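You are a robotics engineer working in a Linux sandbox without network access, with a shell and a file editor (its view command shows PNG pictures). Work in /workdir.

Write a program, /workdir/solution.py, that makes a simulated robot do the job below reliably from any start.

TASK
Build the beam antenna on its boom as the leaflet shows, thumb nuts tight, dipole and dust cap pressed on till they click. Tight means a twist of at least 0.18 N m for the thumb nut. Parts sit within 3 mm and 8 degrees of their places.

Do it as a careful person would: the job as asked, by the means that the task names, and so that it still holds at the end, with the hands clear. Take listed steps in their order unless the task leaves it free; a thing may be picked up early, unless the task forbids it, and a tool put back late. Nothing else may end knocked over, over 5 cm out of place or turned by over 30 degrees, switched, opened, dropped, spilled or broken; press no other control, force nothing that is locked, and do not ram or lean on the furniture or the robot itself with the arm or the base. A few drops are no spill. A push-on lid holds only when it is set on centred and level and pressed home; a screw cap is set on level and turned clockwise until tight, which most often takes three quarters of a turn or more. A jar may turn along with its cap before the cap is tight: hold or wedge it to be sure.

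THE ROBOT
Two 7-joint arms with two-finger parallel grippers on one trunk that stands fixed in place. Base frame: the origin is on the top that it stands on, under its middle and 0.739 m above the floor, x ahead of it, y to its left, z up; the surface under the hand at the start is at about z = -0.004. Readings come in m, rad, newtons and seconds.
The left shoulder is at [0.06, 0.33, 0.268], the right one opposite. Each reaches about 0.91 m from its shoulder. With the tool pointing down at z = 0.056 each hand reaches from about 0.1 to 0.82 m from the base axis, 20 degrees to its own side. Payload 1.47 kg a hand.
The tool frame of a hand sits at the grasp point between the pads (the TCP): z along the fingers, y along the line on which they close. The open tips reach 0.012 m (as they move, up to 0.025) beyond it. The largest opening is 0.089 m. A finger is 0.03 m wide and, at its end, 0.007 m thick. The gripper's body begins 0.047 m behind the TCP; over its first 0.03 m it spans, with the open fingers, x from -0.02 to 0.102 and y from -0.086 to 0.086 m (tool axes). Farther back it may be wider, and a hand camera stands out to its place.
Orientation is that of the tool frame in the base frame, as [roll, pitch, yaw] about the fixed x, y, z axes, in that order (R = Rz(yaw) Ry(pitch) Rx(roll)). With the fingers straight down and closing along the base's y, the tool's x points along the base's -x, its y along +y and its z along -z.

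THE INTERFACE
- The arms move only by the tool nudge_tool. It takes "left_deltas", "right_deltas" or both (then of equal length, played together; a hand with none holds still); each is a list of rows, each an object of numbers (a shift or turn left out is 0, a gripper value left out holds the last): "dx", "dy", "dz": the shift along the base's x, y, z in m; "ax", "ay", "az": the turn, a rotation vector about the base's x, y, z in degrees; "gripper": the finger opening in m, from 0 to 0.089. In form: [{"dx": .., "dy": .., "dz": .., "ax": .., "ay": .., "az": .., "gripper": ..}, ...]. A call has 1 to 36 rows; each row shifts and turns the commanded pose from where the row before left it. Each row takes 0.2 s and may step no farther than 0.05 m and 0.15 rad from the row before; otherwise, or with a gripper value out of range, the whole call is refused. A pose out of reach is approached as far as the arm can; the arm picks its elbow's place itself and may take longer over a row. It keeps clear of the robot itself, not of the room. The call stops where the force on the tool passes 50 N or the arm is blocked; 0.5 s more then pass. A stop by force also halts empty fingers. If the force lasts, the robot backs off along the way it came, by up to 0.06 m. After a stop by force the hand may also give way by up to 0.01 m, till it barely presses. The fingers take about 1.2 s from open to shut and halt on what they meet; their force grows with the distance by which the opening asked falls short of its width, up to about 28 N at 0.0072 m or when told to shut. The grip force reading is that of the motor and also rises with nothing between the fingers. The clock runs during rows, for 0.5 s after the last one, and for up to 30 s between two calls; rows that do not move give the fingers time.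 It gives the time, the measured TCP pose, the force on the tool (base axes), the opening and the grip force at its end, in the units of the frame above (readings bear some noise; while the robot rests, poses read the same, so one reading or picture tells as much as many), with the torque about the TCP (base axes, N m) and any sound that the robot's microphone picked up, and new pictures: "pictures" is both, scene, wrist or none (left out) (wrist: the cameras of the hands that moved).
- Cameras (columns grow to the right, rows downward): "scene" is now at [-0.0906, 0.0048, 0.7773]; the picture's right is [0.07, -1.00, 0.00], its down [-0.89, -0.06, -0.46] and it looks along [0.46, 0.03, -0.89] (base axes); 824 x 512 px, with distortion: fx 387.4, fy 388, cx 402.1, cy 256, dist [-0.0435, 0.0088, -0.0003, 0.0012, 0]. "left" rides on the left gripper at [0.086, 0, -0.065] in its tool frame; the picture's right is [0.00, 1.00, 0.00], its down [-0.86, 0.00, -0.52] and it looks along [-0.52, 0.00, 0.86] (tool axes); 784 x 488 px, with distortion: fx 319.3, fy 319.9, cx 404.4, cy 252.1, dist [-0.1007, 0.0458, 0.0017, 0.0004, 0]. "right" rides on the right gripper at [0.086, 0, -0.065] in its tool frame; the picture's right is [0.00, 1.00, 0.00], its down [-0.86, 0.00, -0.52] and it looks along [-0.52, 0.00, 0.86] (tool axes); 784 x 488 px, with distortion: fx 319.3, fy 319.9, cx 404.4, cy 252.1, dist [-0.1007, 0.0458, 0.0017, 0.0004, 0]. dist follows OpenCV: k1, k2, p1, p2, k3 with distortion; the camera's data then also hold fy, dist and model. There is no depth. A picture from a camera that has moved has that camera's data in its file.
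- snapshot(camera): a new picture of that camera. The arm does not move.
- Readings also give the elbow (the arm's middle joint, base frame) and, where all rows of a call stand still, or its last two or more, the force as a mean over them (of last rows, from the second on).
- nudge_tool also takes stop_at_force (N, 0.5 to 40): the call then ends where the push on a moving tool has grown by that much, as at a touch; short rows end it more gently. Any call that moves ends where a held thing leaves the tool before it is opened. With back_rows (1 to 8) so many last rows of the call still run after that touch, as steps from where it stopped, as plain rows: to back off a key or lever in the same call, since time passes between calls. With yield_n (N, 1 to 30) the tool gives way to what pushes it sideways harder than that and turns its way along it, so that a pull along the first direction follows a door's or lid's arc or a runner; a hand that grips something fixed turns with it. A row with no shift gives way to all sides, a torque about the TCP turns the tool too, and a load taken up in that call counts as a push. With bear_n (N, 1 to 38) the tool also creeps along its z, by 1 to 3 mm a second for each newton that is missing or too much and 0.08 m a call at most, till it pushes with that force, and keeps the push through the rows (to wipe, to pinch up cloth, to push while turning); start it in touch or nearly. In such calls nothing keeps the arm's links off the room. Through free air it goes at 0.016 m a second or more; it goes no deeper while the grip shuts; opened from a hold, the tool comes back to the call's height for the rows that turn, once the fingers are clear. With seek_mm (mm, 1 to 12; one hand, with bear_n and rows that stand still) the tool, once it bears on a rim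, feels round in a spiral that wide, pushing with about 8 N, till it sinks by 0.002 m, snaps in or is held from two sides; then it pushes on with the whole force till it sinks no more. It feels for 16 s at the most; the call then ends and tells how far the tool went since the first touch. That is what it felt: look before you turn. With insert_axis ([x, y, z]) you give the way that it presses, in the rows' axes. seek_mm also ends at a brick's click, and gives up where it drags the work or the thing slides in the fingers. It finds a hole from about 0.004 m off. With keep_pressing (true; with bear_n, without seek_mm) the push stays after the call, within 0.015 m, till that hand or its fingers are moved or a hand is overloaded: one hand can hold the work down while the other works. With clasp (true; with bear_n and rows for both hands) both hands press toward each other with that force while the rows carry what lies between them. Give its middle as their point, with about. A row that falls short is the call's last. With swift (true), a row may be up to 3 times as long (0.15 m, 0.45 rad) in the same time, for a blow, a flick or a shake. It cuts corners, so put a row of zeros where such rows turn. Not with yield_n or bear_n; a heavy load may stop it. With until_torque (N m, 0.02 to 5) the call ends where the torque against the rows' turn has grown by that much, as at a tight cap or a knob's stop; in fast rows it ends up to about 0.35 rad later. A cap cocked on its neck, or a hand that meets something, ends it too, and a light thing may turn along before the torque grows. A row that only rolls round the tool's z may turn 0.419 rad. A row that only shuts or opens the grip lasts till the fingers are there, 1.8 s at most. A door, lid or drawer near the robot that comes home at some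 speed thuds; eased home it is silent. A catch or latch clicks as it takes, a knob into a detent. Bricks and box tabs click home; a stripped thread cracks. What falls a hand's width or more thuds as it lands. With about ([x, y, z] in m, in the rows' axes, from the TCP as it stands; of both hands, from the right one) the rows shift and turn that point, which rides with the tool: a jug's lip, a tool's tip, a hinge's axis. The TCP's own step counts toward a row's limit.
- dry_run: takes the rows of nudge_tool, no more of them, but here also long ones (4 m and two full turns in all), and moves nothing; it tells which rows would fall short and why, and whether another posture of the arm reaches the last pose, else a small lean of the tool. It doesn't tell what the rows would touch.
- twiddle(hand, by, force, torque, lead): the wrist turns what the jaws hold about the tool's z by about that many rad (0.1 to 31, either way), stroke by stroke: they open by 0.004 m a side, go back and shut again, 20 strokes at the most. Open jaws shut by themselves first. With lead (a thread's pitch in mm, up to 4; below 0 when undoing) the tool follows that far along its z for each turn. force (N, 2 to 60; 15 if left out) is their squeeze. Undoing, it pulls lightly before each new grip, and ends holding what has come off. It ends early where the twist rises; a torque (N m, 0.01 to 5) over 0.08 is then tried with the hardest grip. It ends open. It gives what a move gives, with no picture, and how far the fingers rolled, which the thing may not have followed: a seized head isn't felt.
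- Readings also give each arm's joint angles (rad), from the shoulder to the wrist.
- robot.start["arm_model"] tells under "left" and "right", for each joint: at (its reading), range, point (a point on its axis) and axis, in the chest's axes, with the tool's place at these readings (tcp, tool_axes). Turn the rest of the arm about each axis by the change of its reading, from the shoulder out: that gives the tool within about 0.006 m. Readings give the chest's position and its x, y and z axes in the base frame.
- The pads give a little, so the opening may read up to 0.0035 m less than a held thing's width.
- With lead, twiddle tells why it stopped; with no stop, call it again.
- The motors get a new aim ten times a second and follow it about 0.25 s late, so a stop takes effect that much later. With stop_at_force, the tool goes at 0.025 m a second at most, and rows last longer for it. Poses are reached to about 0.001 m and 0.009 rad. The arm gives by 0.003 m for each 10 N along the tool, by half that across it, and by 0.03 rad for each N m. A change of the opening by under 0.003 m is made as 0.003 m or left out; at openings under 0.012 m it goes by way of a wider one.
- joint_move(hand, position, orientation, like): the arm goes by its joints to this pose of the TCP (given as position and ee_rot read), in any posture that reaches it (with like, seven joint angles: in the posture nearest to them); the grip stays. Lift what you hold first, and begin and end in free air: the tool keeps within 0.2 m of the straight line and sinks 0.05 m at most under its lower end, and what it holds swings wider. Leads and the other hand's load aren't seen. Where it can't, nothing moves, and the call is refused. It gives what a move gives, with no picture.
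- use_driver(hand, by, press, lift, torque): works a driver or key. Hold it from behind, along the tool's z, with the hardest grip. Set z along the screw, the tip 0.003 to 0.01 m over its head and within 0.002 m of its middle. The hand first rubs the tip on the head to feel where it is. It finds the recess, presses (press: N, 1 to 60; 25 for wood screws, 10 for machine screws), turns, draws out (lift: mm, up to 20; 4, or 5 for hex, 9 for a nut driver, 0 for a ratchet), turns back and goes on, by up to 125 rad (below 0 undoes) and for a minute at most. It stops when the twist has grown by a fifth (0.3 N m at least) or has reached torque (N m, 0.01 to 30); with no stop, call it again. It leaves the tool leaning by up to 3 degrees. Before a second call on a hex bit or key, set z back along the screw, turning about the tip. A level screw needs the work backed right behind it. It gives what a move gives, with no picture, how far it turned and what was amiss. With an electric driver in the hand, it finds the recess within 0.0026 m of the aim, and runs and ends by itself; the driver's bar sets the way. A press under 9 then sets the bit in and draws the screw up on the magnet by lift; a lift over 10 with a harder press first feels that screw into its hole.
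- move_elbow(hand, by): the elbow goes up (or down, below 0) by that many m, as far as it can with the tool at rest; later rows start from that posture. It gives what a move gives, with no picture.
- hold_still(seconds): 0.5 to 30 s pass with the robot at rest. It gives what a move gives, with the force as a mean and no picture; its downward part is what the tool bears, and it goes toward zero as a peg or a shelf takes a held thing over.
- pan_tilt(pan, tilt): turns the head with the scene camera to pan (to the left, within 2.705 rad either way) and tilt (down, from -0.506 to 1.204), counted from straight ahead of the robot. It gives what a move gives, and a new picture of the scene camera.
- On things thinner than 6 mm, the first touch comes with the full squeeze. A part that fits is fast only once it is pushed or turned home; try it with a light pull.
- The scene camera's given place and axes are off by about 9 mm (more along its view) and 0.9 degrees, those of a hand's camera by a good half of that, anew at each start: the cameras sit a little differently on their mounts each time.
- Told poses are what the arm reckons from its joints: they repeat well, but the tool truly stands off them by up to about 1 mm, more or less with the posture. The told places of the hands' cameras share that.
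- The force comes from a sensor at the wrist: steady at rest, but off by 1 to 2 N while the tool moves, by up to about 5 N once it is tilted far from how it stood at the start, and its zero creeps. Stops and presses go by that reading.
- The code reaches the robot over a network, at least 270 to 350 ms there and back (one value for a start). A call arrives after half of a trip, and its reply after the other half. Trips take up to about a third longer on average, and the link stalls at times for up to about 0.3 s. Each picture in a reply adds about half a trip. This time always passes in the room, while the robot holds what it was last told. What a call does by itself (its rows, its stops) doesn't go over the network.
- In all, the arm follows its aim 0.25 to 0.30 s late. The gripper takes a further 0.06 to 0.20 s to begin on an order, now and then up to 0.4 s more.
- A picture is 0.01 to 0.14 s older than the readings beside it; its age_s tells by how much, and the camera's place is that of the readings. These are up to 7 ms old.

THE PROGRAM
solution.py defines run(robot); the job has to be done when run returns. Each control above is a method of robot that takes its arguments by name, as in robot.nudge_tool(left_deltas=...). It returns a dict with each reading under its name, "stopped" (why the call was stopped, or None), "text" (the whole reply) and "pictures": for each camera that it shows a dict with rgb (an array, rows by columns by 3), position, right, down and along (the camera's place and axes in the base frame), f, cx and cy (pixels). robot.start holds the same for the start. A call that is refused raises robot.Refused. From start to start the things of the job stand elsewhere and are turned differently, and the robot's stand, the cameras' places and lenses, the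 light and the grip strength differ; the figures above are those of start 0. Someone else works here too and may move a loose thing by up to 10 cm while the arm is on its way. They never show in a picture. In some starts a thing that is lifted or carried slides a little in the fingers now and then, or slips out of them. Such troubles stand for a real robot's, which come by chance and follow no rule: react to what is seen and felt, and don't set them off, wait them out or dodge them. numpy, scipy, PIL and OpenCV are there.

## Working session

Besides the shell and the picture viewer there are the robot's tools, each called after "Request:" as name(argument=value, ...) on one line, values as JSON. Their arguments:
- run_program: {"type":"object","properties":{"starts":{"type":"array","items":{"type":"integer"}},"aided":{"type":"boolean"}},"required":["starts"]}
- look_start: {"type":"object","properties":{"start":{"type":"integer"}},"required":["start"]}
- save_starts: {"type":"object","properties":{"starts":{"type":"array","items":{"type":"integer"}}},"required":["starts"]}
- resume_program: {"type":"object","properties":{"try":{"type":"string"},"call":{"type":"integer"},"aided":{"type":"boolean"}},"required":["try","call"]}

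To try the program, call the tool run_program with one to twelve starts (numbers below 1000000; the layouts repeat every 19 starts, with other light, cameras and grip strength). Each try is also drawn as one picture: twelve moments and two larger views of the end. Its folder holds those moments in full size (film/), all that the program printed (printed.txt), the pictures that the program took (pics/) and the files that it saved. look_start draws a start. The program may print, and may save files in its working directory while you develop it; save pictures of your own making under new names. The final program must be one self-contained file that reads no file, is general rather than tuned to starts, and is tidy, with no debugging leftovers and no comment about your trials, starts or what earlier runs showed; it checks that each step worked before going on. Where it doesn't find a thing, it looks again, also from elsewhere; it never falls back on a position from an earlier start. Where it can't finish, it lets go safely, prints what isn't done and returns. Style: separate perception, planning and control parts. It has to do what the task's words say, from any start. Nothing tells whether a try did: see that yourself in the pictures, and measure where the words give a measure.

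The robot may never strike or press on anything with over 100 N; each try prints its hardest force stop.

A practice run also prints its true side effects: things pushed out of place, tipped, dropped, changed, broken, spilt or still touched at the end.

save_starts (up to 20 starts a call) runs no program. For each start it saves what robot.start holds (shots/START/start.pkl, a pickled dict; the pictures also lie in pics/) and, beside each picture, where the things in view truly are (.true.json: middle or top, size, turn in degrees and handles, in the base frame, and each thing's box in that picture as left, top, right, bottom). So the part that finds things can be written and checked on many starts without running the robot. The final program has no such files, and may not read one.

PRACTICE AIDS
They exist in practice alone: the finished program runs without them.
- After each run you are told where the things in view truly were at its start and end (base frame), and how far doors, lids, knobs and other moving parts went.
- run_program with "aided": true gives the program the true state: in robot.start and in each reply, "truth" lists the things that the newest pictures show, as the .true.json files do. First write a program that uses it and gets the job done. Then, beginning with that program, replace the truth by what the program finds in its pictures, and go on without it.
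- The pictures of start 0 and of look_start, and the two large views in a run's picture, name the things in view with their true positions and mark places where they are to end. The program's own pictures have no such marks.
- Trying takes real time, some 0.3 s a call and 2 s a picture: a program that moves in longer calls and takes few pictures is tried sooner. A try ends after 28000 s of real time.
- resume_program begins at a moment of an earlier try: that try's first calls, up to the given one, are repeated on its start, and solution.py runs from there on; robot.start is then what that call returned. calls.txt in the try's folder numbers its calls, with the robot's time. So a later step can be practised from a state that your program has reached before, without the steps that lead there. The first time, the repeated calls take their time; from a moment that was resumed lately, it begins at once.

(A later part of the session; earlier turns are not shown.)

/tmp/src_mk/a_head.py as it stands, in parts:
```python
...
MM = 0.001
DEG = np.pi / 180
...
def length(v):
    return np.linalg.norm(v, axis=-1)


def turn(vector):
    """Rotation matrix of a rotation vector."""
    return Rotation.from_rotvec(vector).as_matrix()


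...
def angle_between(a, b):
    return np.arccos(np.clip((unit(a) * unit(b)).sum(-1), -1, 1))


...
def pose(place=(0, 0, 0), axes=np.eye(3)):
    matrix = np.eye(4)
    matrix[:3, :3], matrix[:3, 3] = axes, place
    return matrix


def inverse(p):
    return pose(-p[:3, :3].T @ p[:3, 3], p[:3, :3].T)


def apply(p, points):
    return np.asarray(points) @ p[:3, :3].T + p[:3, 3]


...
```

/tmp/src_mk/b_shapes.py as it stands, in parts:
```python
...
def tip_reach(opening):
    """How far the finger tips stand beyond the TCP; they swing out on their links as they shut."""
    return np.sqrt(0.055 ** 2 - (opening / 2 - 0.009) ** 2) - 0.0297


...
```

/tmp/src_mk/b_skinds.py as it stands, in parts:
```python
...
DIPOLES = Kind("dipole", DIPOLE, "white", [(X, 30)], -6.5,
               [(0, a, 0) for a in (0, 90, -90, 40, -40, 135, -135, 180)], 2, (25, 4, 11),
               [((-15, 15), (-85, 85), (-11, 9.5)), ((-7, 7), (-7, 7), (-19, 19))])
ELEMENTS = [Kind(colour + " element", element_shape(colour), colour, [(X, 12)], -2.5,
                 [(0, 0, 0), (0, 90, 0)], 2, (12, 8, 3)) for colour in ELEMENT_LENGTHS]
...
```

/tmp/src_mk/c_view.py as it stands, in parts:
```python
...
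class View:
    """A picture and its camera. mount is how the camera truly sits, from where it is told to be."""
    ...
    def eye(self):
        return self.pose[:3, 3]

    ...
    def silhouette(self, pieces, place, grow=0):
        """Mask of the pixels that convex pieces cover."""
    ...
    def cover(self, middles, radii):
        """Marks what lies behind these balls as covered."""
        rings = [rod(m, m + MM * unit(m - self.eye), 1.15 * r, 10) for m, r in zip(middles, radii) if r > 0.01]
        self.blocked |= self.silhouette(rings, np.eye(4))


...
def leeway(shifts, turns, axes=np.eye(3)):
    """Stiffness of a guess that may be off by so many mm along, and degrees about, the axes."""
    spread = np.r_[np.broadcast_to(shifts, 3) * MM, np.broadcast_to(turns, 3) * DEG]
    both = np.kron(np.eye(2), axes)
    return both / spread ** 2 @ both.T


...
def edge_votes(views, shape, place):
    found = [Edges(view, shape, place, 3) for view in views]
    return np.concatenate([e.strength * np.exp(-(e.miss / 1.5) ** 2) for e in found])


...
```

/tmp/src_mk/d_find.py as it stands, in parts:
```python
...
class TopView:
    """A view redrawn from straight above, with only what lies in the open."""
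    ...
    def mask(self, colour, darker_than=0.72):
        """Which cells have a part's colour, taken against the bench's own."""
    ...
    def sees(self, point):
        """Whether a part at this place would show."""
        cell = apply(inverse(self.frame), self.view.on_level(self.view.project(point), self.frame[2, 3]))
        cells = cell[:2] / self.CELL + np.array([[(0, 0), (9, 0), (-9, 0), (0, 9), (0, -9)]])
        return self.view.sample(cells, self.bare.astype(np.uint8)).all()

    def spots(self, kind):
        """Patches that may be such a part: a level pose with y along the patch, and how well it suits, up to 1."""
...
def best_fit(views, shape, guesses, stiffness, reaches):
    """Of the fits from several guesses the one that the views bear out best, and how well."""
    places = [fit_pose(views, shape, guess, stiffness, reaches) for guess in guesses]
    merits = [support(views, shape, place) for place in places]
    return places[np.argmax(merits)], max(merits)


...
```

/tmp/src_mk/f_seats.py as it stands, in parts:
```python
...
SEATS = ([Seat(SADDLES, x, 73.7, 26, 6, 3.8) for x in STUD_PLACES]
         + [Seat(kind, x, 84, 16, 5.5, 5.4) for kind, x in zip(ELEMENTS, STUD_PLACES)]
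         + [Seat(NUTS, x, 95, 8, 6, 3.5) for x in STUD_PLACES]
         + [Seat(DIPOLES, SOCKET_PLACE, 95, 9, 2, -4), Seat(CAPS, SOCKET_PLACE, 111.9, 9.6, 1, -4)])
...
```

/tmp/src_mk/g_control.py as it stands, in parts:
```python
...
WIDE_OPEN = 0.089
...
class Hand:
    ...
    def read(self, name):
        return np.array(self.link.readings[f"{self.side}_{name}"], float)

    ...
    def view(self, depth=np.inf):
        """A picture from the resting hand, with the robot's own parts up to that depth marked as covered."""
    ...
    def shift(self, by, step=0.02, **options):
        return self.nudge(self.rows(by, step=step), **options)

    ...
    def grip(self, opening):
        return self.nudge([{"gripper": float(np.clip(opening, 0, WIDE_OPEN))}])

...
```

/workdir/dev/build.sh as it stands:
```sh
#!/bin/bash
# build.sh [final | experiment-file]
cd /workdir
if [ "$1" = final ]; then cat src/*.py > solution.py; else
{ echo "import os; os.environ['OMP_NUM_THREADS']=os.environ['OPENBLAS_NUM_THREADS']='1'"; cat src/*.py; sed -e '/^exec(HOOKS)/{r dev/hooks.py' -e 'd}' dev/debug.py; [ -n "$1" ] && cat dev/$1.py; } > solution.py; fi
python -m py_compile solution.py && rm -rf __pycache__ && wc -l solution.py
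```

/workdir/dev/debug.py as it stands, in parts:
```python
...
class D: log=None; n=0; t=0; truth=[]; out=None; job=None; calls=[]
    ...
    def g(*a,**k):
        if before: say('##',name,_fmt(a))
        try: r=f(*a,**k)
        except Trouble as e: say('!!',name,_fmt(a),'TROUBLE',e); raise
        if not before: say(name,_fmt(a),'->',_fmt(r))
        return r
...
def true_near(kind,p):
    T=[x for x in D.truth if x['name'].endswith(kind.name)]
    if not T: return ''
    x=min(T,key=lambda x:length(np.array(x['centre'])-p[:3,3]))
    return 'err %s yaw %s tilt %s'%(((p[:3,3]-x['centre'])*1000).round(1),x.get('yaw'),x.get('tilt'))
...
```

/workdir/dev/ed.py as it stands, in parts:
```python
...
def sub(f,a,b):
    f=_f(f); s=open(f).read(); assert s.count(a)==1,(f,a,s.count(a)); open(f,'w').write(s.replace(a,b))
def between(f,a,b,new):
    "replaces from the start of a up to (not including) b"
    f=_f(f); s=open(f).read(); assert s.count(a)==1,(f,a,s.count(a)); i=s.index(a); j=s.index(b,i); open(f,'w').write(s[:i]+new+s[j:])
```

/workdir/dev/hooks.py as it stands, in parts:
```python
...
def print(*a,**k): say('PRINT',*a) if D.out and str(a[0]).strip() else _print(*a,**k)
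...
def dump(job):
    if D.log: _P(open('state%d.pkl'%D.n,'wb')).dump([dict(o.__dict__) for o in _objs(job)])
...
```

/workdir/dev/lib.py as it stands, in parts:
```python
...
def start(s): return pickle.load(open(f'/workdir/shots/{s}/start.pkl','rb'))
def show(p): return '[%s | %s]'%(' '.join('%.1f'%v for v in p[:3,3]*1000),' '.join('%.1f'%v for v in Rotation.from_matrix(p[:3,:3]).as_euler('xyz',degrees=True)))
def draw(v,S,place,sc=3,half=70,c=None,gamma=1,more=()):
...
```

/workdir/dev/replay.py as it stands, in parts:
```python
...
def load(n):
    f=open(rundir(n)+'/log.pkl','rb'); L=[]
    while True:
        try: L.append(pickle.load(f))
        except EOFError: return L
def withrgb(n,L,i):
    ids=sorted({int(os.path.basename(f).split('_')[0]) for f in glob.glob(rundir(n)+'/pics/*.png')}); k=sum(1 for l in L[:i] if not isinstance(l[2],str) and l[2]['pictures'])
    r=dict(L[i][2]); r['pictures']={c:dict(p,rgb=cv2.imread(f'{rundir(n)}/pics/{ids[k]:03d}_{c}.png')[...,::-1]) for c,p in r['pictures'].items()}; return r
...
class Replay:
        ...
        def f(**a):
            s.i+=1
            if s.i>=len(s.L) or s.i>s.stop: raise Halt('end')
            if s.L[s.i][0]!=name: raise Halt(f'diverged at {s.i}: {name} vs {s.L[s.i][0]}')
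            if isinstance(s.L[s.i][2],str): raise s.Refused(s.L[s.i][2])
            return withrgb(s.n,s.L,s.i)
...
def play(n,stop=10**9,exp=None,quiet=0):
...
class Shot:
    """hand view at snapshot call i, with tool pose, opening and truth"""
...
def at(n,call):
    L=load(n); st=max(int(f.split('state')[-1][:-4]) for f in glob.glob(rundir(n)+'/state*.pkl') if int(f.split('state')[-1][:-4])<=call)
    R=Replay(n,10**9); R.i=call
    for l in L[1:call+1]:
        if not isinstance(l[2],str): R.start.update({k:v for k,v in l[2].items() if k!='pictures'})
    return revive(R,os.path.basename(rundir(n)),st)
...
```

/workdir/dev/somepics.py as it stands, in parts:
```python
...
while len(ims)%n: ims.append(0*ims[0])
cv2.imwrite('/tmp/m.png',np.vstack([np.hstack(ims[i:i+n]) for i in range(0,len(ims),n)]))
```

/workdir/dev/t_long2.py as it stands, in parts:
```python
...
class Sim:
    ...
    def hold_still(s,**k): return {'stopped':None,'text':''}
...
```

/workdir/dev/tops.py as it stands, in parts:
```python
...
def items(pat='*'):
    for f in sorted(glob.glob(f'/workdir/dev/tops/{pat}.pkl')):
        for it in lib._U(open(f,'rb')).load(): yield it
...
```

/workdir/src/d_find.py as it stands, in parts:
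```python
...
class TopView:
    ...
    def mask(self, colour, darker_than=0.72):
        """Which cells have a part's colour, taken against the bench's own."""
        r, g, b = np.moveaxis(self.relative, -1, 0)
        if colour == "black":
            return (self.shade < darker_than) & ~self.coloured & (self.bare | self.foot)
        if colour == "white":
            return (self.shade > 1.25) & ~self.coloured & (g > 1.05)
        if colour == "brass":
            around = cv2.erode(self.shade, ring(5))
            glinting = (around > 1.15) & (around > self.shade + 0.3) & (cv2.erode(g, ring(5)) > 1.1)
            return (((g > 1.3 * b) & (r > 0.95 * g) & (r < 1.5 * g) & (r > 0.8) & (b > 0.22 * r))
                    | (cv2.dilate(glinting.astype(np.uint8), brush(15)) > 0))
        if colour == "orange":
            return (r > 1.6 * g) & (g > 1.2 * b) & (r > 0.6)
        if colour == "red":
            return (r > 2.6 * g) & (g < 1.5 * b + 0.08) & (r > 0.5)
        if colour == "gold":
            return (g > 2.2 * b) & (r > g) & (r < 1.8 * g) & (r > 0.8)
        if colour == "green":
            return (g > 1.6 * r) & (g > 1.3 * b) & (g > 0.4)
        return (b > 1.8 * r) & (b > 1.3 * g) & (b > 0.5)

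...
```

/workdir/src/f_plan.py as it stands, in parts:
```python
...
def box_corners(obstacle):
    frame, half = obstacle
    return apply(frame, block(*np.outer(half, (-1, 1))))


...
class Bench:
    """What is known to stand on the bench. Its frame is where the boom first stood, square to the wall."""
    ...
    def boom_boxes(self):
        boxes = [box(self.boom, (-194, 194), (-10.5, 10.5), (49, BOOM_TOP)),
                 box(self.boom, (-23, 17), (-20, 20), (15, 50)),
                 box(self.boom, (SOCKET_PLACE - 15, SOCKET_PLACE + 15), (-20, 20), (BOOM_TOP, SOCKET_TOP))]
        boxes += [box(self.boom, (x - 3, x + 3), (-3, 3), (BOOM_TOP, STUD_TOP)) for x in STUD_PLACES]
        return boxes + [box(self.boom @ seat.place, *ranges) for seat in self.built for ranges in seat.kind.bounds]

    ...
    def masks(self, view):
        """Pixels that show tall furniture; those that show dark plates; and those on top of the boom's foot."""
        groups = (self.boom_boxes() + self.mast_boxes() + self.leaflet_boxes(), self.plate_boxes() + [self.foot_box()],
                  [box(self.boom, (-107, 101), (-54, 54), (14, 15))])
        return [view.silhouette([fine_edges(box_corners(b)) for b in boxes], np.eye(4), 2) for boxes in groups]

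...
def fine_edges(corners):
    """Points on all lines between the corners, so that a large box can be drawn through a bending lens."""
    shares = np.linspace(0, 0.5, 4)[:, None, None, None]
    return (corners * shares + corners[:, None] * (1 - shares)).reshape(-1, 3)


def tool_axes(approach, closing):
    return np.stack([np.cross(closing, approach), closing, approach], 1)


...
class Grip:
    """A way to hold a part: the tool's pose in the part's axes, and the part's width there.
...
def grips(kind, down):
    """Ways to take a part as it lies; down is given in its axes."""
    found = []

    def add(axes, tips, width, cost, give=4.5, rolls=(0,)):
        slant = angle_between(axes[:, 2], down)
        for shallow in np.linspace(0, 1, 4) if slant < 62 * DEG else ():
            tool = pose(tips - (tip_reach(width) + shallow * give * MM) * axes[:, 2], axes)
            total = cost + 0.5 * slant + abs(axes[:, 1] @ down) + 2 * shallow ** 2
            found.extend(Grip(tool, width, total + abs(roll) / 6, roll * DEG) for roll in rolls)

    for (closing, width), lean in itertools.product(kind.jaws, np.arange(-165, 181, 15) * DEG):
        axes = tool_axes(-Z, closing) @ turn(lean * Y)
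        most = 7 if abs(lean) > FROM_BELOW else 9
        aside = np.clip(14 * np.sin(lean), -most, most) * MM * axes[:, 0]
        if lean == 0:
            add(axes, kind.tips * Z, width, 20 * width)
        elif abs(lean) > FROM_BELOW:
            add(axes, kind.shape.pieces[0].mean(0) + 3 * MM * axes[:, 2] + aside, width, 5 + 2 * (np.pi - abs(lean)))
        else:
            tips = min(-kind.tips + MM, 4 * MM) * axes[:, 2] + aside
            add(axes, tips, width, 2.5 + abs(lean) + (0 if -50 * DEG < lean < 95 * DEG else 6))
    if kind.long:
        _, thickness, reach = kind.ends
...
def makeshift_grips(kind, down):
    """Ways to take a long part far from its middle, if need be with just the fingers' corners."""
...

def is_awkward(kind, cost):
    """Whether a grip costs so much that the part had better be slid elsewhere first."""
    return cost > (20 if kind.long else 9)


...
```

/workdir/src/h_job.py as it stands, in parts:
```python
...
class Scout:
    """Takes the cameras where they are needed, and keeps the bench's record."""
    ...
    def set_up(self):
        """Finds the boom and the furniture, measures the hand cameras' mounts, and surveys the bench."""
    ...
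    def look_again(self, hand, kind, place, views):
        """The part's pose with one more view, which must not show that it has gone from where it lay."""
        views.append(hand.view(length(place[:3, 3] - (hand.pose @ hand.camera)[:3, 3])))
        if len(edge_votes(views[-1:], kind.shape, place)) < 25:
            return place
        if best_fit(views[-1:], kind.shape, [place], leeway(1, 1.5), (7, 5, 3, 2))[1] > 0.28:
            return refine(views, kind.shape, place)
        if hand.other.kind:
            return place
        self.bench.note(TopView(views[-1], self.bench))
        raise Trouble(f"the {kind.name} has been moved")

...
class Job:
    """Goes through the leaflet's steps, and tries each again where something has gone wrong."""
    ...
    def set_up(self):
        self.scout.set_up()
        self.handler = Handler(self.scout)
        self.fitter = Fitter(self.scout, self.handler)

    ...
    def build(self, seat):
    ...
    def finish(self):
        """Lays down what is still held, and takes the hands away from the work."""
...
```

```bash
cd /workdir/dev && sed -n 30,80p replay.py; cat > callpics.py <<'E'
# callpics.py RUN_startN a b [RUN a b ...] : pictures taken in these calls -> /tmp/m.png
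from replay import *
ims=[]; A=sys.argv[1:]
for n,a,b in zip(A[::3],A[1::3],A[2::3]):
    L=load(n)
    for i in range(int(a),int(b)+1):
        if not isinstance(L[i][2],str) and L[i][2]['pictures']:
            for c,p in withrgb(n,L,i)['pictures'].items():
                ims.append(cv2.putText(cv2.resize(p['rgb'][...,::-1],(522,325),interpolation=cv2.INTER_AREA),f'{n} {i} {c}',(3,14),0,.5,(0,255,255)))
while len(ims)%3: ims.append(0*ims[0])
cv2.imwrite('/tmp/m.png',np.vstack([np.hstack(ims[i:i+3]) for i in range(0,len(ims),3)]))
E
python callpics.py 047_start5 173 181 047_start5 193 200 047_start8 488 491 047_start2 285 293 047_start2 519 530
```

```text
    say0=lib.say; lib.say=lambda *a: say0(*a) if D.n>=quiet else None
    try: lib.run(R)
    except Halt as e:
        print('HALT',e); tb=e.__traceback__
        while tb: frames[tb.tb_frame.f_code.co_name]=dict(tb.tb_frame.f_locals); tb=tb.tb_next
    lib.say=say0
    return D.job,frames
def state(n,call=None):
    fs=sorted(glob.glob(rundir(n)+'/state*.pkl'),key=lambda f:int(f.split('state')[-1][:-4]))
    if call is not None: fs=[f for f in fs if int(f.split('state')[-1][:-4])<=call] or fs[:1]
    return lib._U(open(fs[-1],'rb')).load()
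class Shot:
    """hand view at snapshot call i, with tool pose, opening and truth"""
    def __init__(s,n,i,L=None):
        L=L or load(n); S=state(n,i); r=withrgb(n,L,i); s.side=side=list(r['pictures'])[0]
        H=S[2 if side=='left' else 3]; s.boom=H['boom']; s.view=View(r['pictures'][side],H['mount']); s.truth=r.get('truth',[])
        j=i
        while isinstance(L[j][2],str) or side+'_position' not in L[j][2]: j-=1
        q=L[j][2]; s.tool=pose(q[side+'_position'],Rotation.from_euler('xyz',q[side+'_ee_rot']).as_matrix()); s.opening=q[side+'_opening']
        s.view.blocked=s.view.silhouette([c*MM for c,_ in finger_pieces(s.opening)],s.tool,4)
    def true(s,name):
        x=min([x for x in s.truth if x['name'].endswith(name)],key=lambda x:length(x['centre']-s.tool[:3,3])); return pose(x['centre'],turn(x['yaw']*DEG*Z)),x['tilt']
def recs(n):
    f=open(rundir(n)+'/rec.pkl','rb'); R=[]
    while True:
        try: R.append(lib._U(f).load())
        except EOFError: return R
def tpose(x): return pose(x['centre'],turn(x['yaw']*DEG*Z)@turn((np.pi if x['tilt']>170 else 0)*X))
def at(n,call):
    L=load(n); st=max(int(f.split('state')[-1][:-4]) for f in glob.glob(rundir(n)+'/state*.pkl') if int(f.split('state')[-1][:-4])<=call)
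    R=Replay(n,10**9); R.i=call
    for l in L[1:call+1]:
        if not isinstance(l[2],str): R.start.update({k:v for k,v in l[2].items() if k!='pictures'})
    return revive(R,os.path.basename(rundir(n)),st)
def why(P,q):
    m,r,l=P.arm.balls(q[None],P.on_tool); O=P.bench.obstacles()
    g=np.array([box_distance([o],m[0])-r-8*MM*(l<7)+9*(l<3) for o in O]); i,k=np.unravel_index(g.argmin(),g.shape); return 'obst %d %s ball %d link %d gap %.1f'%(i,O[i][0][:3,3].round(2),k,l[k],g.min()/MM)
def pic(n,i,sc=0.6):
    L=load(n)
    while L[i][0]!='snapshot': i-=1
    im=np.ascontiguousarray(list(withrgb(n,L,i)['pictures'].values())[0]['rgb']); im=cv2.resize(im,None,fx=sc,fy=sc,interpolation=cv2.INTER_AREA)
    return cv2.putText(im,f'{n[4:]}:{i}',(3,14),0,.45,(255,255,0))
```

View /tmp/m.png

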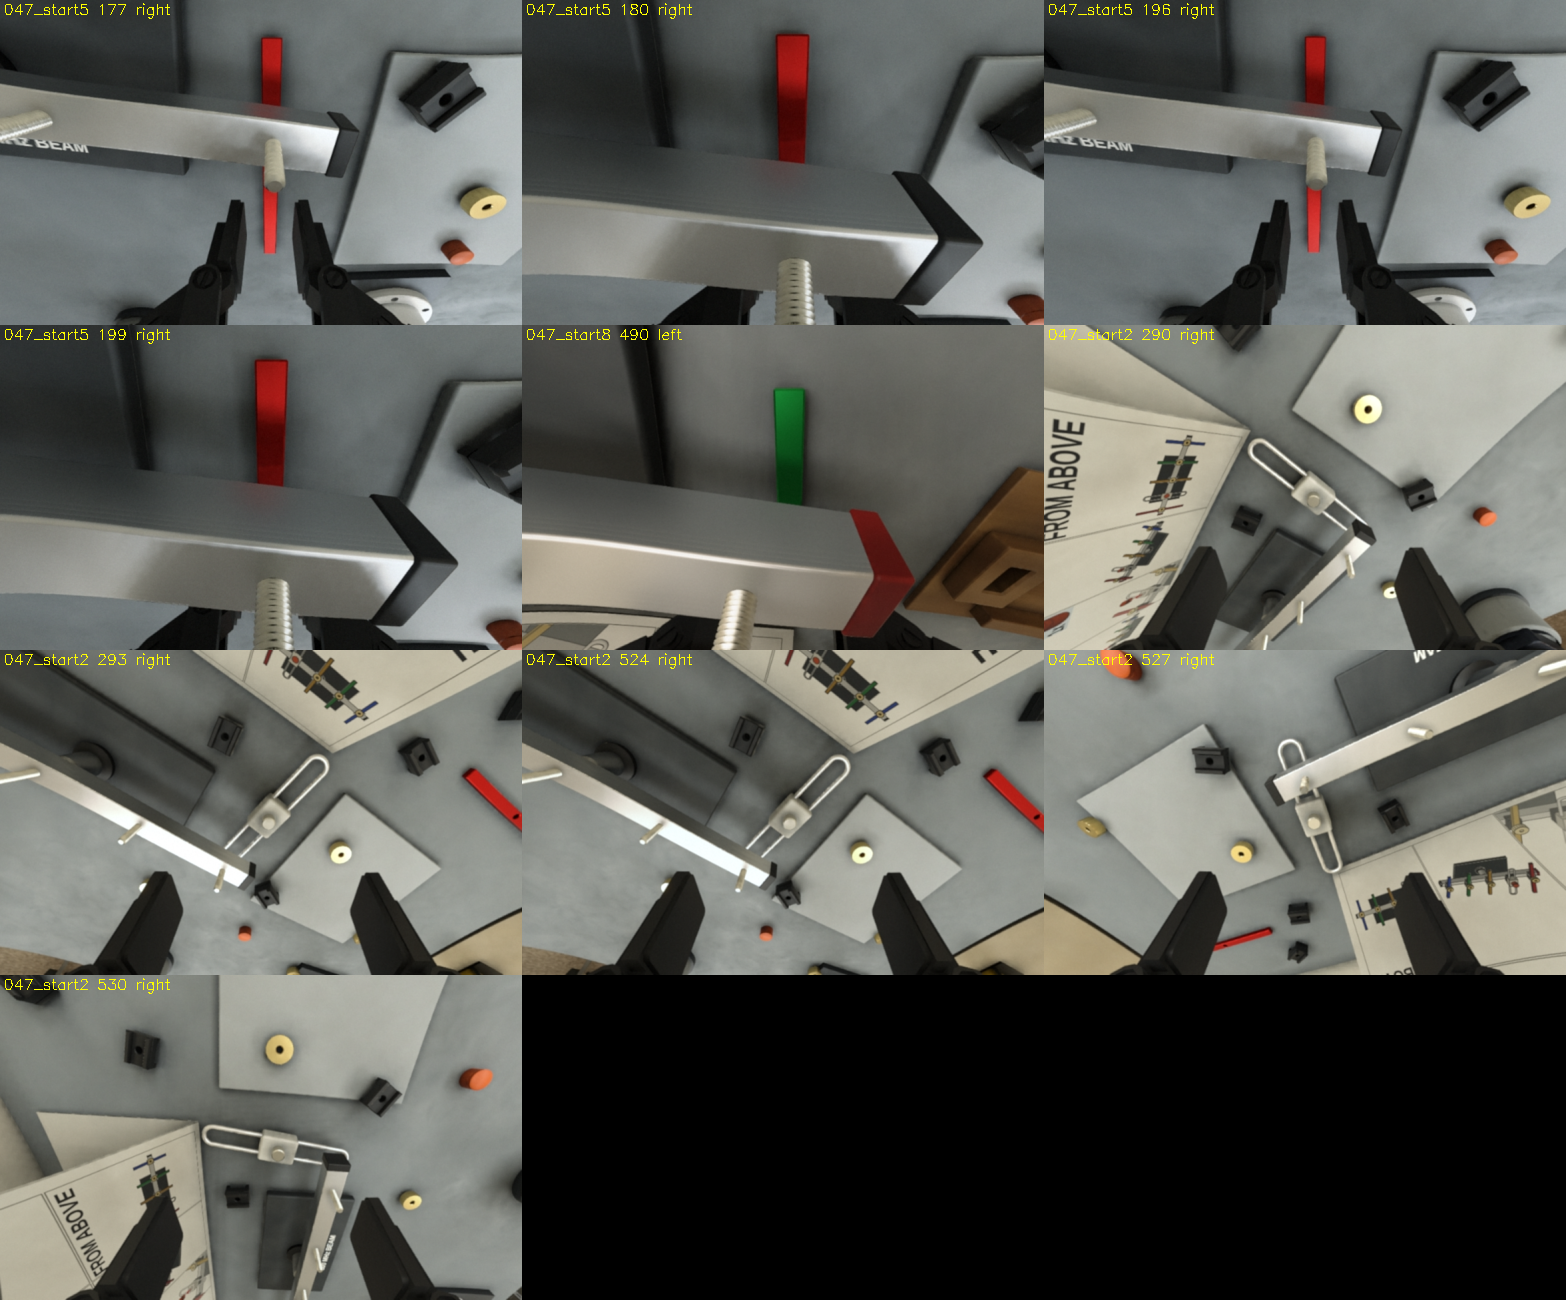

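```bash
cd /workdir/dev && cat > t_d2.py <<'E'
from replay import *
j,F=play('047_start2',293,'x_make',quiet=280)
b=j.scout.bench; n='047_start2'; L=load(n); ims=[]
pickle.dump(dict(frame=b.frame,boom=b.boom,leaflet=b.leaflet,board=b.board,rack=b.rack,shoulders=b.shoulders,mount=j.hands[1].mount),open('/tmp/b2.pkl','wb'))
E
timeout 550 python t_d2.py | tail -5
cat > t_d3.py <<'E'
from replay import *
S=pickle.load(open('/tmp/b2.pkl','rb')); b=Bench(S['boom'],S['shoulders']); b.__dict__.update(S); n='047_start2'; L=load(n); ims=[]
for i in (290,293,527,530):
    v=View(withrgb(n,L,i)['pictures']['right'],S['mount']); t=TopView(v,b)
    print(i,[(show(p),round(s,2)) for p,s in t.spots(DIPOLES)])
    c=(apply(inverse(t.frame),np.array([.384,-.049,0]))[:2]/t.CELL).astype(int); w=np.s_[c[1]-80:c[1]+80,c[0]-80:c[0]+80]
    ims.append(np.vstack([np.clip(t.relative[w][...,::-1]*90,0,255),np.dstack([np.clip(t.shade[w]*120,0,255)]*3),np.dstack([t.mask('white')[w]*t.open[w]*255,t.mask('brass')[w]*255,~t.open[w]*120])]).astype(np.uint8))
cv2.imwrite('/tmp/m.png',cv2.resize(np.hstack(ims),None,fx=2,fy=2,interpolation=cv2.INTER_NEAREST))
E
python t_d3.py
```

```text
284  567 UNDER dipole [179.8 52.8 22.3 | 0.0 0.0 -6.9]
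293  585 EMPTY dipole [383.8 -50.0 13.1 | 0.0 0.0 -101.5]
HALT end
290 [('[431.8 -125.2 14.3 | -0.0 -0.0 -178.5]', np.float64(0.09)), ('[384.7 -149.4 14.3 | -0.0 -0.0 -142.5]', np.float64(0.07))]
293 [('[433.1 -116.2 14.3 | -0.0 -0.0 -166.5]', np.float64(0.12)), ('[267.1 -251.1 14.3 | -0.0 0.0 -72.5]', np.float64(0.07)), ('[375.2 -261.1 14.3 | -0.0 0.0 -100.5]', np.float64(0.04)), ('[385.2 -149.7 14.3 | -0.0 0.0 -46.5]', np.float64(0.03))]
527 [('[393.6 -56.8 14.3 | -0.0 0.0 -94.5]', np.float64(0.11)), ('[420.6 -115.8 14.3 | -0.0 -0.0 -172.5]', np.float64(0.09))]
530 [('[383.8 -51.6 14.3 | -0.0 0.0 -94.5]', np.float32(1.0)), ('[429.1 -125.7 14.3 | -0.0 -0.0 -174.5]', np.float64(0.15)), ('[424.2 -195.2 14.3 | 0.0 0.0 -16.5]', np.float64(0.08)), ('[261.4 -197.8 14.3 | -0.0 0.0 -104.5]', np.float64(0.04))]
```

View /tmp/m.png

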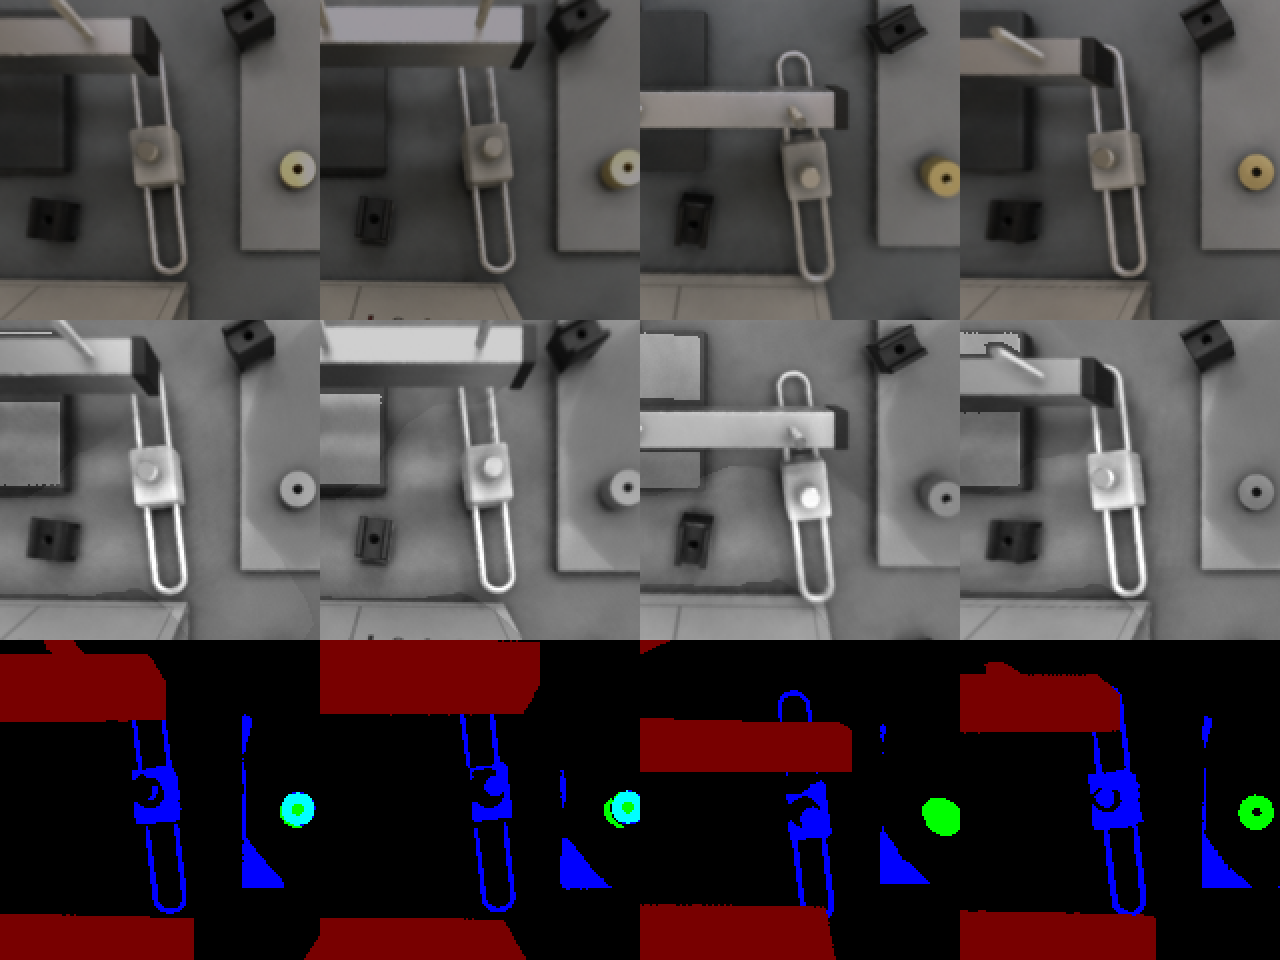

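```bash
cd /workdir/dev && cat > t_d4.py <<'E'
from replay import *
V={'now':lambda s,g:(s.shade>1.25)&(g>1.05),'g.9':lambda s,g:(s.shade>1.25)&(g>0.9),'g.8':lambda s,g:(s.shade>1.25)&(g>0.8),'mix':lambda s,g:(s.shade>1.25)&(g>0.85)&(g*s.shade>1.3)}
m0=TopView.mask; cur=[0]
TopView.mask=lambda s,c,d=.72: V[cur[0]](s,s.relative[...,1])&~s.coloured if c=='white' else m0(s,c,d)
out=[]
def ev(tag,t,c):
    row=[]
    for k in V:
        cur[0]=k; S=t.spots(DIPOLES); near=[length(p[:2,3]-c[:2])<0.025 for p,s in S]
        row.append((max([s for (p,s),a in zip(S,near) if a],default=0),max([s for (p,s),a in zip(S,near) if not a],default=0)))
    out.append((tag,t.sees(c) ,np.array(row)))
if sys.argv[1]=='0':
    S=pickle.load(open('/tmp/b2.pkl','rb')); b=Bench(S['boom'],S['shoulders']); b.__dict__.update(S); n='047_start2'; L=load(n)
    for i in (290,293,527,530): ev((n,i),TopView(View(withrgb(n,L,i)['pictures']['right'],S['mount']),b),np.array([.384,-.049,.01])); print(out[-1][2].T)
for d in sorted(glob.glob('/workdir/runs/031_*')+glob.glob('/workdir/runs/045_*')+glob.glob('/workdir/runs/02[5-9]_*'))[int(sys.argv[1])::2]:
    n=os.path.basename(d)
    try: L=load(n); sts=sorted(int(f.split('state')[-1][:-4]) for f in glob.glob(d+'/state*.pkl')); assert len(sts)==14; j=at(n,sts[12]); b=j.scout.bench; b.masks
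    except Exception as e: continue
    built=b.built; snaps=[i for i in range(1,len(L)) if L[i][0]=='snapshot' and L[i][1]['camera']!='scene']
    first=[x for x in L[0][2].get('truth',[]) if x['name'].endswith('dipole')]
    for i in [i for i in snaps if i<sts[0]][::2]+[i for i in snaps if sts[12]<i<sts[13]][:3]:
        T=[x for x in L[i][2].get('truth',[]) if x['name'].endswith('dipole')] or first
        if not T or T[0]['centre'][2]>b.level+0.05: continue
        b.built=built if i>sts[0] else []; ev((n,i),TopView(Shot(n,i,L).view,b),np.array(T[0]['centre']))
pickle.dump(out,open(f'/tmp/d4_{sys.argv[1]}.pkl','wb'))
E
(timeout 570 python t_d4.py 0 & timeout 570 python t_d4.py 1; wait); python - <<'E'
import pickle,numpy as np
O=pickle.load(open('/tmp/d4_0.pkl','rb'))+pickle.load(open('/tmp/d4_1.pkl','rb'))
S=np.array([o[2] for o in O if o[1]]); A=np.array([o[2] for o in O]); print(len(S),len(A))
print('true mean',S[:,:,0].mean(0),'miss',(S[:,:,0]==0).sum(0),'<.2',(S[:,:,0]<.2).sum(0))
print('false >.2',(A[:,:,1]>.2).sum(0),'>.5',(A[:,:,1]>.5).sum(0),'>.8',(A[:,:,1]>.8).sum(0))
E
```

```text
[[0.   0.97 0.97 0.99]
 [0.09 0.1  0.1  0.1 ]]
[[0.   0.75 0.79 0.12]
 [0.12 0.15 0.15 0.15]]
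[[0.11 0.43 0.43 0.25]
 [0.09 0.09 0.12 0.09]]
[[1.   1.   1.   1.  ]
 [0.15 0.15 0.15 0.15]]
283 532
true mean [0.79540568 0.82896359 0.83104447 0.8207668 ] miss [8 6 6 6] <.2 [13 11  9 12]
false >.2 [372 372 374 372] >.5 [183 189 193 185] >.8 [42 45 48 44]
```

```bash
cd /workdir/dev && grep -n "def support" -A14 ../src/c_view.py; grep -n "def silhouette" -A16 ../src/c_view.py; python - <<'E'
from ed import *
sub('d_find','& ~self.coloured & (g > 1.05)','& ~self.coloured & (g > 0.85)')
sub('h_job','''        if len(edge_votes(views[-1:], kind.shape, place)) < 25:
''','''        if place[2, 3] < self.bench.level + 0.05:
            views[-1].blocked |= shadowed(views[-1], self.bench.boom_boxes())
        if len(edge_votes(views[-1:], kind.shape, place)) < 25:
''')
sub('f_plan','''        return [view.silhouette([fine_edges(box_corners(b)) for b in boxes], np.eye(4), 2) for boxes in groups]''','''        return [shadowed(view, boxes) for boxes in groups]''')
sub('f_plan','''def tool_axes(''','''def shadowed(view, boxes):
    """The pixels that the boxes cover."""
    return view.silhouette([fine_edges(box_corners(b)) for b in boxes], np.eye(4), 2)


def tool_axes(''')
import re
for f in ('f_plan','h_job'):
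    p=f'/workdir/src/{f}.py'; s=open(p).read().replace('shadowed(','box_pixels('); open(p,'w').write(s)
between('f_plan','    found = []\n    for (inward, closing, across, depth), out','def is_awkward','''    found = []
    for (inward, closing, across, depth), out, flip, lean, roll, shallow in itertools.product(
            sections, outs, (1, -1), np.arange(-60, 61, 12) * DEG, np.array([0, 12, -12]) * DEG, (0, 2 * MM)):
        axes = tool_axes(inward, flip * closing) @ turn(lean * Y)
        aside = -np.clip(30 * MM * (axes[:, 0] @ inward), -14 * MM, 14 * MM) * axes[1, 0]
        tips = (out + aside) * Y + (depth - shallow - 14 * MM * abs(np.sin(lean)) - 10 * MM * abs(roll)) * inward
        slant = angle_between(turn(roll * Y) @ axes[:, 2], down)
        if slant < 62 * DEG:
            cost = 10 + 20 * abs(out) + 2 * abs(lean) + 10 * abs(roll) + slant + 500 * shallow
            found.append(Grip(pose(tips - tip_reach(across) * axes[:, 2], axes), across, cost, roll, True))
    return found


''')
E
cat > t_occ.py <<'E'
from replay import *
for n,stop in (('047_start5',180),):
    f0=Scout.look_again
    def la(self,hand,kind,place,views):
        try: r=f0(self,hand,kind,place,views); print('kept',show(r),true_near(kind,r)); return r
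        finally:
            v=views[-1]; print(D.n,len(edge_votes([v],kind.shape,place)),best_fit([v],kind.shape,[place],leeway(1,1.5),(7,5,3,2))[1]); cv2.imwrite('/tmp/m.png',draw(v,kind.shape,place,1,(392,244),(392,244))[...,::-1])
    Scout.look_again=la
    L=load(n); B=[x for x in L[0][2]['truth'] if 'boom' in x['name']][0]
    for i in (180,199,220):
        r=withrgb(n,L,i); v=View(r['pictures']['right']); x=[x for x in r['truth'] if x['name']=='red element'][0]; p=pose(x['centre'],turn(x['yaw']*DEG*Z))
        b=Bench(pose(np.array(B['centre'])-0.048*Z,turn(B['yaw']*DEG*Z)),[])
        for m in (0,1):
            if m: v.blocked|=box_pixels(v,b.boom_boxes())
            print(i,m,len(edge_votes([v],ELEMENTS[0].shape,p)),best_fit([v],ELEMENTS[0].shape,[p],leeway(3,3),(12,9,7,5,3,2))[1])
    cv2.imwrite('/tmp/m.png',draw(v,ELEMENTS[0].shape,p,1,(392,244),(392,244))[...,::-1])
E
python t_occ.py; python - <<'E'
from lib import *
t=time.time(); G=makeshift_grips(ELEMENTS[0],-Z); print(len(G),time.time()-t, max(g.cost for g in G))
E
```

```text
149:def support(views, shape, place):
150-    """The share of a shape's outline that the views bear out."""
151-    votes = edge_votes(views, shape, place)
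152-    return votes.sum() / (len(votes) + 3)
153-
154-
155-def scan(view, shape, middle, spans, step, turn_span, turn_step):
156-    """Tries a grid of level shifts and turns around a pose; gives the best pose and its merit up to 1."""
157-    shifts = np.array(list(itertools.product(*[np.arange(-s, s + step / 2, step) for s in spans], [0])))
158-    best, best_merit = middle, -np.inf
159-    for angle in np.arange(-turn_span, turn_span + turn_step / 2, turn_step):
160-        place = pose(middle[:3, 3], turn(angle * Z) @ middle[:3, :3])
161-        index, out = shape.outline(place, view.eye)
162-        some = slice(None, None, max(1, len(index) // 60))
163-        points, out = apply(place, shape.points[index[some]]), 0.8 * step * out[some] @ place[:3, :3].T
61:    def silhouette(self, pieces, place, grow=0):
62-        """Mask of the pixels that convex pieces cover."""
63-        mask = np.zeros_like(self.blocked)
64-        for piece in pieces:
65-            points = apply(place, piece)
66-            points = points[unit(points - self.eye) @ self.pose[:3, 2] > 0.15]
67-            if len(points) < 3:
68-                continue
69-            rim = cv2.convexHull(np.round(16 * self.project(points)).astype(np.int32))
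70-            cv2.fillConvexPoly(mask, rim, 1, shift=4)
71-            if grow:
72-                cv2.polylines(mask, [rim], True, 1, 2 * grow, shift=4)
73-        return mask
74-
75-    def cover(self, middles, radii):
76-        """Marks what lies behind these balls as covered."""
77-        rings = [rod(m, m + MM * unit(m - self.eye), 1.15 * r, 10) for m, r in zip(middles, radii) if r > 0.01]
180 0 217 0.21671769398680374
180 1 51 0.7114009838781828
199 0 217 0.20239614247020027
199 1 51 0.6765071440457259
220 0 217 0.1933350117665649
220 1 49 0.6659309880007803
792 0.19004344940185547 17.829838354196806
```

View /tmp/m.png

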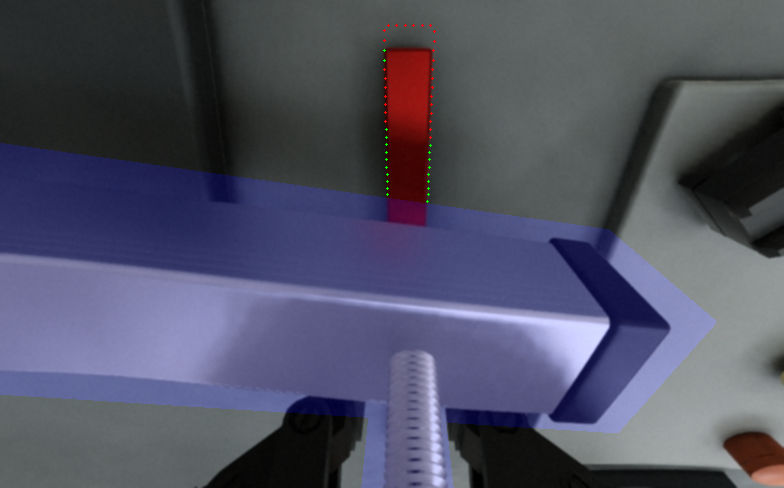

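```bash
cd /workdir/dev && sed -n 278,296p ../runs/046_start225/calls.txt | cut -c1-170; cat ../runs/046_start225/printed.txt; cat > x_225r.py <<'E'
def experiment(robot):
    st=dict(pickle.load(open('/workdir/shots/0/start.pkl','rb'))); st.update(robot.start); st.update(robot.hold_still(seconds=1))
    st['pictures']={c:robot.snapshot(camera=c)['pictures'][c] for c in ('scene','left','right')}
    class F: start=st; Refused=robot.Refused
    j=Job(F); j.link.robot=robot
    for h in j.hands: h.grip(WIDE_OPEN)
    j.hands[0].shift(0.06*Z)
    j.set_up(); j.scout.bench.built+=SEATS[:4]
    for s in SEATS[4:6]: j.build(s)
    j.finish()
E
./build.sh x_225r
```

```text
278 475.0 s nudge_tool
279 476.1 s nudge_tool
280 479.0 s nudge_tool
281 480.4 s hold_still
282 480.7 s snapshot
283 482.8 s joint_move
284 484.7 s hold_still
285 486.1 s nudge_tool
286 487.3 s nudge_tool
287 488.3 s nudge_tool
288 489.8 s hold_still
289 490.2 s snapshot
290 492.5 s nudge_tool
291 494.4 s joint_move
292 495.8 s hold_still
293 496.2 s snapshot
294 499.4 s joint_move
295 500.7 s hold_still
296 501.1 s snapshot
the left arm stopped: stopped (left hand): the held thing left the tool; the commanded pose is now the measured one; trying again
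no grip on the red element is in reach; trying again
no grip on the red element is in reach; trying again
no grip on the red element is in reach; trying again
no grip on the red element is in reach; trying again
no grip on the red element is in reach; trying again
Stopped: no grip on the red element is in reach.
Not done: red element 31 mm from the red end, gold element 186 mm from the red end, green element 271 mm from the red end, blue element 356 mm from the red end, thumb nut 31 mm from the red end, thumb nut 186 mm from the red end, thumb nut 271 mm from the red end, thumb nut 356 mm from the red end, dipole 106 mm from the red end, dust cap 106 mm from the red end
2675 solution.py
```

Request:
resume_program(try="046_start225", call=289, aided=true)

```text
start 225: the program ran to its end; ended at 500 s after 7 calls; force stops 0; side effects: none; picture: runs/048_start225/film.png
truly, at the start (base frame, m): element saddle middle [0.268, -0.436, 0.013], turned -116.0 degrees; red element middle [0.481, 0.308, 0.016], turned -99.0 degrees; element saddle middle [0.137, -0.227, 0.005], turned 98.0 degrees; gold element middle [0.493, 0.383, 0.016], turned -99.0 degrees; green element middle [0.475, 0.271, 0.016], turned -99.0 degrees; element saddle middle [0.187, -0.07, 0.005], turned -36.0 degrees; blue element middle [0.487, 0.346, 0.016], turned -99.0 degrees; thumb nut middle [0.109, -0.136, 0.001], turned -131.0 degrees; thumb nut middle [0.475, -0.324, 0.001], turned -137.0 degrees; thumb nut middle [0.399, -0.332, 0.001], turned -172.0 degrees; thumb nut middle [0.383, -0.468, 0.001], turned -103.0 degrees; loop dipole middle [0.468, 0.225, 0.025], turned -99.0 degrees; dust cap middle [0.382, -0.409, 0.002], turned 33.0 degrees; antenna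 leaflet middle [0.524, -0.067, 0.127], turned -109.0 degrees; antenna boom middle [0.312, -0.023, 0.042], turned -104.0 degrees; element rest middle [0.479, 0.299, 0.004], turned -99.0 degrees
truly, at the end (base frame, m):
```

```bash
cd /workdir && cat runs/048_start225/trace.txt | tail -20; ls runs/048_start225/pics | tail -4; cd dev; python - <<'E'
from replay import *
L=load('048_start225'); print({k:v for k,v in L[-1][2].items() if k.startswith(('left','right','head'))})
E
```

```text
  3  500 Traceback (most recent call last):
  File "solution.py", line 2662, in run
    try: (globals().get('experiment') or _run)(robot)
         ~~~~~~~~~~~~~~~~~~~~~~~~~~~~~~~~~~~~~^^^^^^^
  File "solution.py", line 2673, in experiment
    j.set_up(); j.scout.bench.built+=SEATS[:4]
    ~~~~~~~~^^
  File "solution.py", line 2396, in set_up
    self.scout.set_up()
    ~~~~~~~~~~~~~~~~~^^
  File "solution.py", line 1789, in set_up
    for view in itertools.chain([self.head_view(self.link.readings["pictures"]["scene"])], self.head_views()):
                                                ~~~~~~~~~~~~~~~~~~~~~~~~~~~~~~^^^^^^^^^
KeyError: 'scene'

  3  500 END cpu 0
335_left.json
335_left.png
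336_right.json
336_right.png
{'left_position': [0.4815, 0.1992, 0.2563], 'left_ee_rot': [-3.133, -0.002, -0.173], 'left_force': [-0.5, -0.4, -0.3], 'left_wrist_torque': [0.07, -0.08, -0.01], 'left_opening': 0.0887, 'left_finger_force': 0.2, 'left_joint angles': [0.168, -0.113, 0.131, 2.082, 0.007, 1.169, 0.122], 'left_elbow': [0.0769, 0.3201, 0.565], 'right_position': [0.2326, -0.5477, 0.3124], 'right_ee_rot': [3.14, -0.003, -1.747], 'right_force': [0.0, 0.7, -0.1], 'right_wrist_torque': [-0.11, 0.02, 0.02], 'right_opening': 0.0887, 'right_finger_force': 0.0, 'right_joint angles': [-0.89, -0.698, -0.005, 2.396, -0.007, 1.442, 0.853], 'right_elbow': [-0.0331, -0.215, 0.5259], "left joints allow a turn about the tool's z of": [3.142, -2.967], 'head pan, tilt': [-0.147, 1.093]}
```

```bash
cd /workdir/dev && sed -i "s/^    j.set_up();/    j.link.readings['pictures']={'scene':j.link.picture('scene')}\n    j.set_up();/" x_225r.py && ./build.sh x_225r
```

```text
2676 solution.py
```

Request:
resume_program(try="046_start225", call=289, aided=true)

```text
start 225: the program ran to its end; ended at 896 s after 213 calls; force stops 0; side effects: none; picture: runs/049_start225/film.png
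truly, at the start (base frame, m): element saddle middle [0.268, -0.436, 0.013], turned -116.0 degrees; red element middle [0.481, 0.308, 0.016], turned -99.0 degrees; element saddle middle [0.137, -0.227, 0.005], turned 98.0 degrees; gold element middle [0.493, 0.383, 0.016], turned -99.0 degrees; green element middle [0.475, 0.271, 0.016], turned -99.0 degrees; element saddle middle [0.187, -0.07, 0.005], turned -36.0 degrees; blue element middle [0.487, 0.346, 0.016], turned -99.0 degrees; thumb nut middle [0.109, -0.136, 0.001], turned -131.0 degrees; thumb nut middle [0.475, -0.324, 0.001], turned -137.0 degrees; thumb nut middle [0.399, -0.332, 0.001], turned -172.0 degrees; thumb nut middle [0.383, -0.468, 0.001], turned -103.0 degrees; loop dipole middle [0.468, 0.225, 0.025], turned -99.0 degrees; dust cap middle [0.382, -0.409, 0.002], turned 33.0 degrees; antenna leaflet middle [0.524, -0.067, 0.127], turned -109.0 degrees; antenna boom middle [0.312, -0.023, 0.042], turned -104.0 degrees; element rest middle [0.479, 0.299, 0.004], turned -99.0 degrees
truly, at the end (base frame, m): element saddle middle [0.273, -0.18, 0.068], turned -104.0 degrees; red element middle [0.353, 0.134, 0.078], turned -104.0 degrees; element saddle middle [0.314, -0.015, 0.068], turned 75.0 degrees; gold element middle [0.314, -0.015, 0.078], turned -104.0 degrees; element saddle middle [0.294, -0.098, 0.068], turned -104.0 degrees; green element middle [0.475, 0.271, 0.016], turned -99.0 degrees; element saddle middle [0.352, 0.135, 0.068], turned -104.0 degrees; blue element middle [0.487, 0.346, 0.016], turned -99.0 degrees; thumb nut middle [0.109, -0.136, 0.001], turned -131.0 degrees; thumb nut middle [0.475, -0.324, 0.001], turned -137.0 degrees; thumb nut middle [0.399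, -0.332, 0.001], turned -172.0 degrees; thumb nut middle [0.383, -0.468, 0.001], turned -103.0 degrees; loop dipole middle [0.468, 0.225, 0.025], turned -96.0 degrees; dust cap middle [0.382, -0.409, 0.002], turned 33.0 degrees; plan key middle [0.374, 0.51, 0.025], turned -104.0 degrees; steward radio middle [0.132, -0.73, 0.073], turned -102.0 degrees
```

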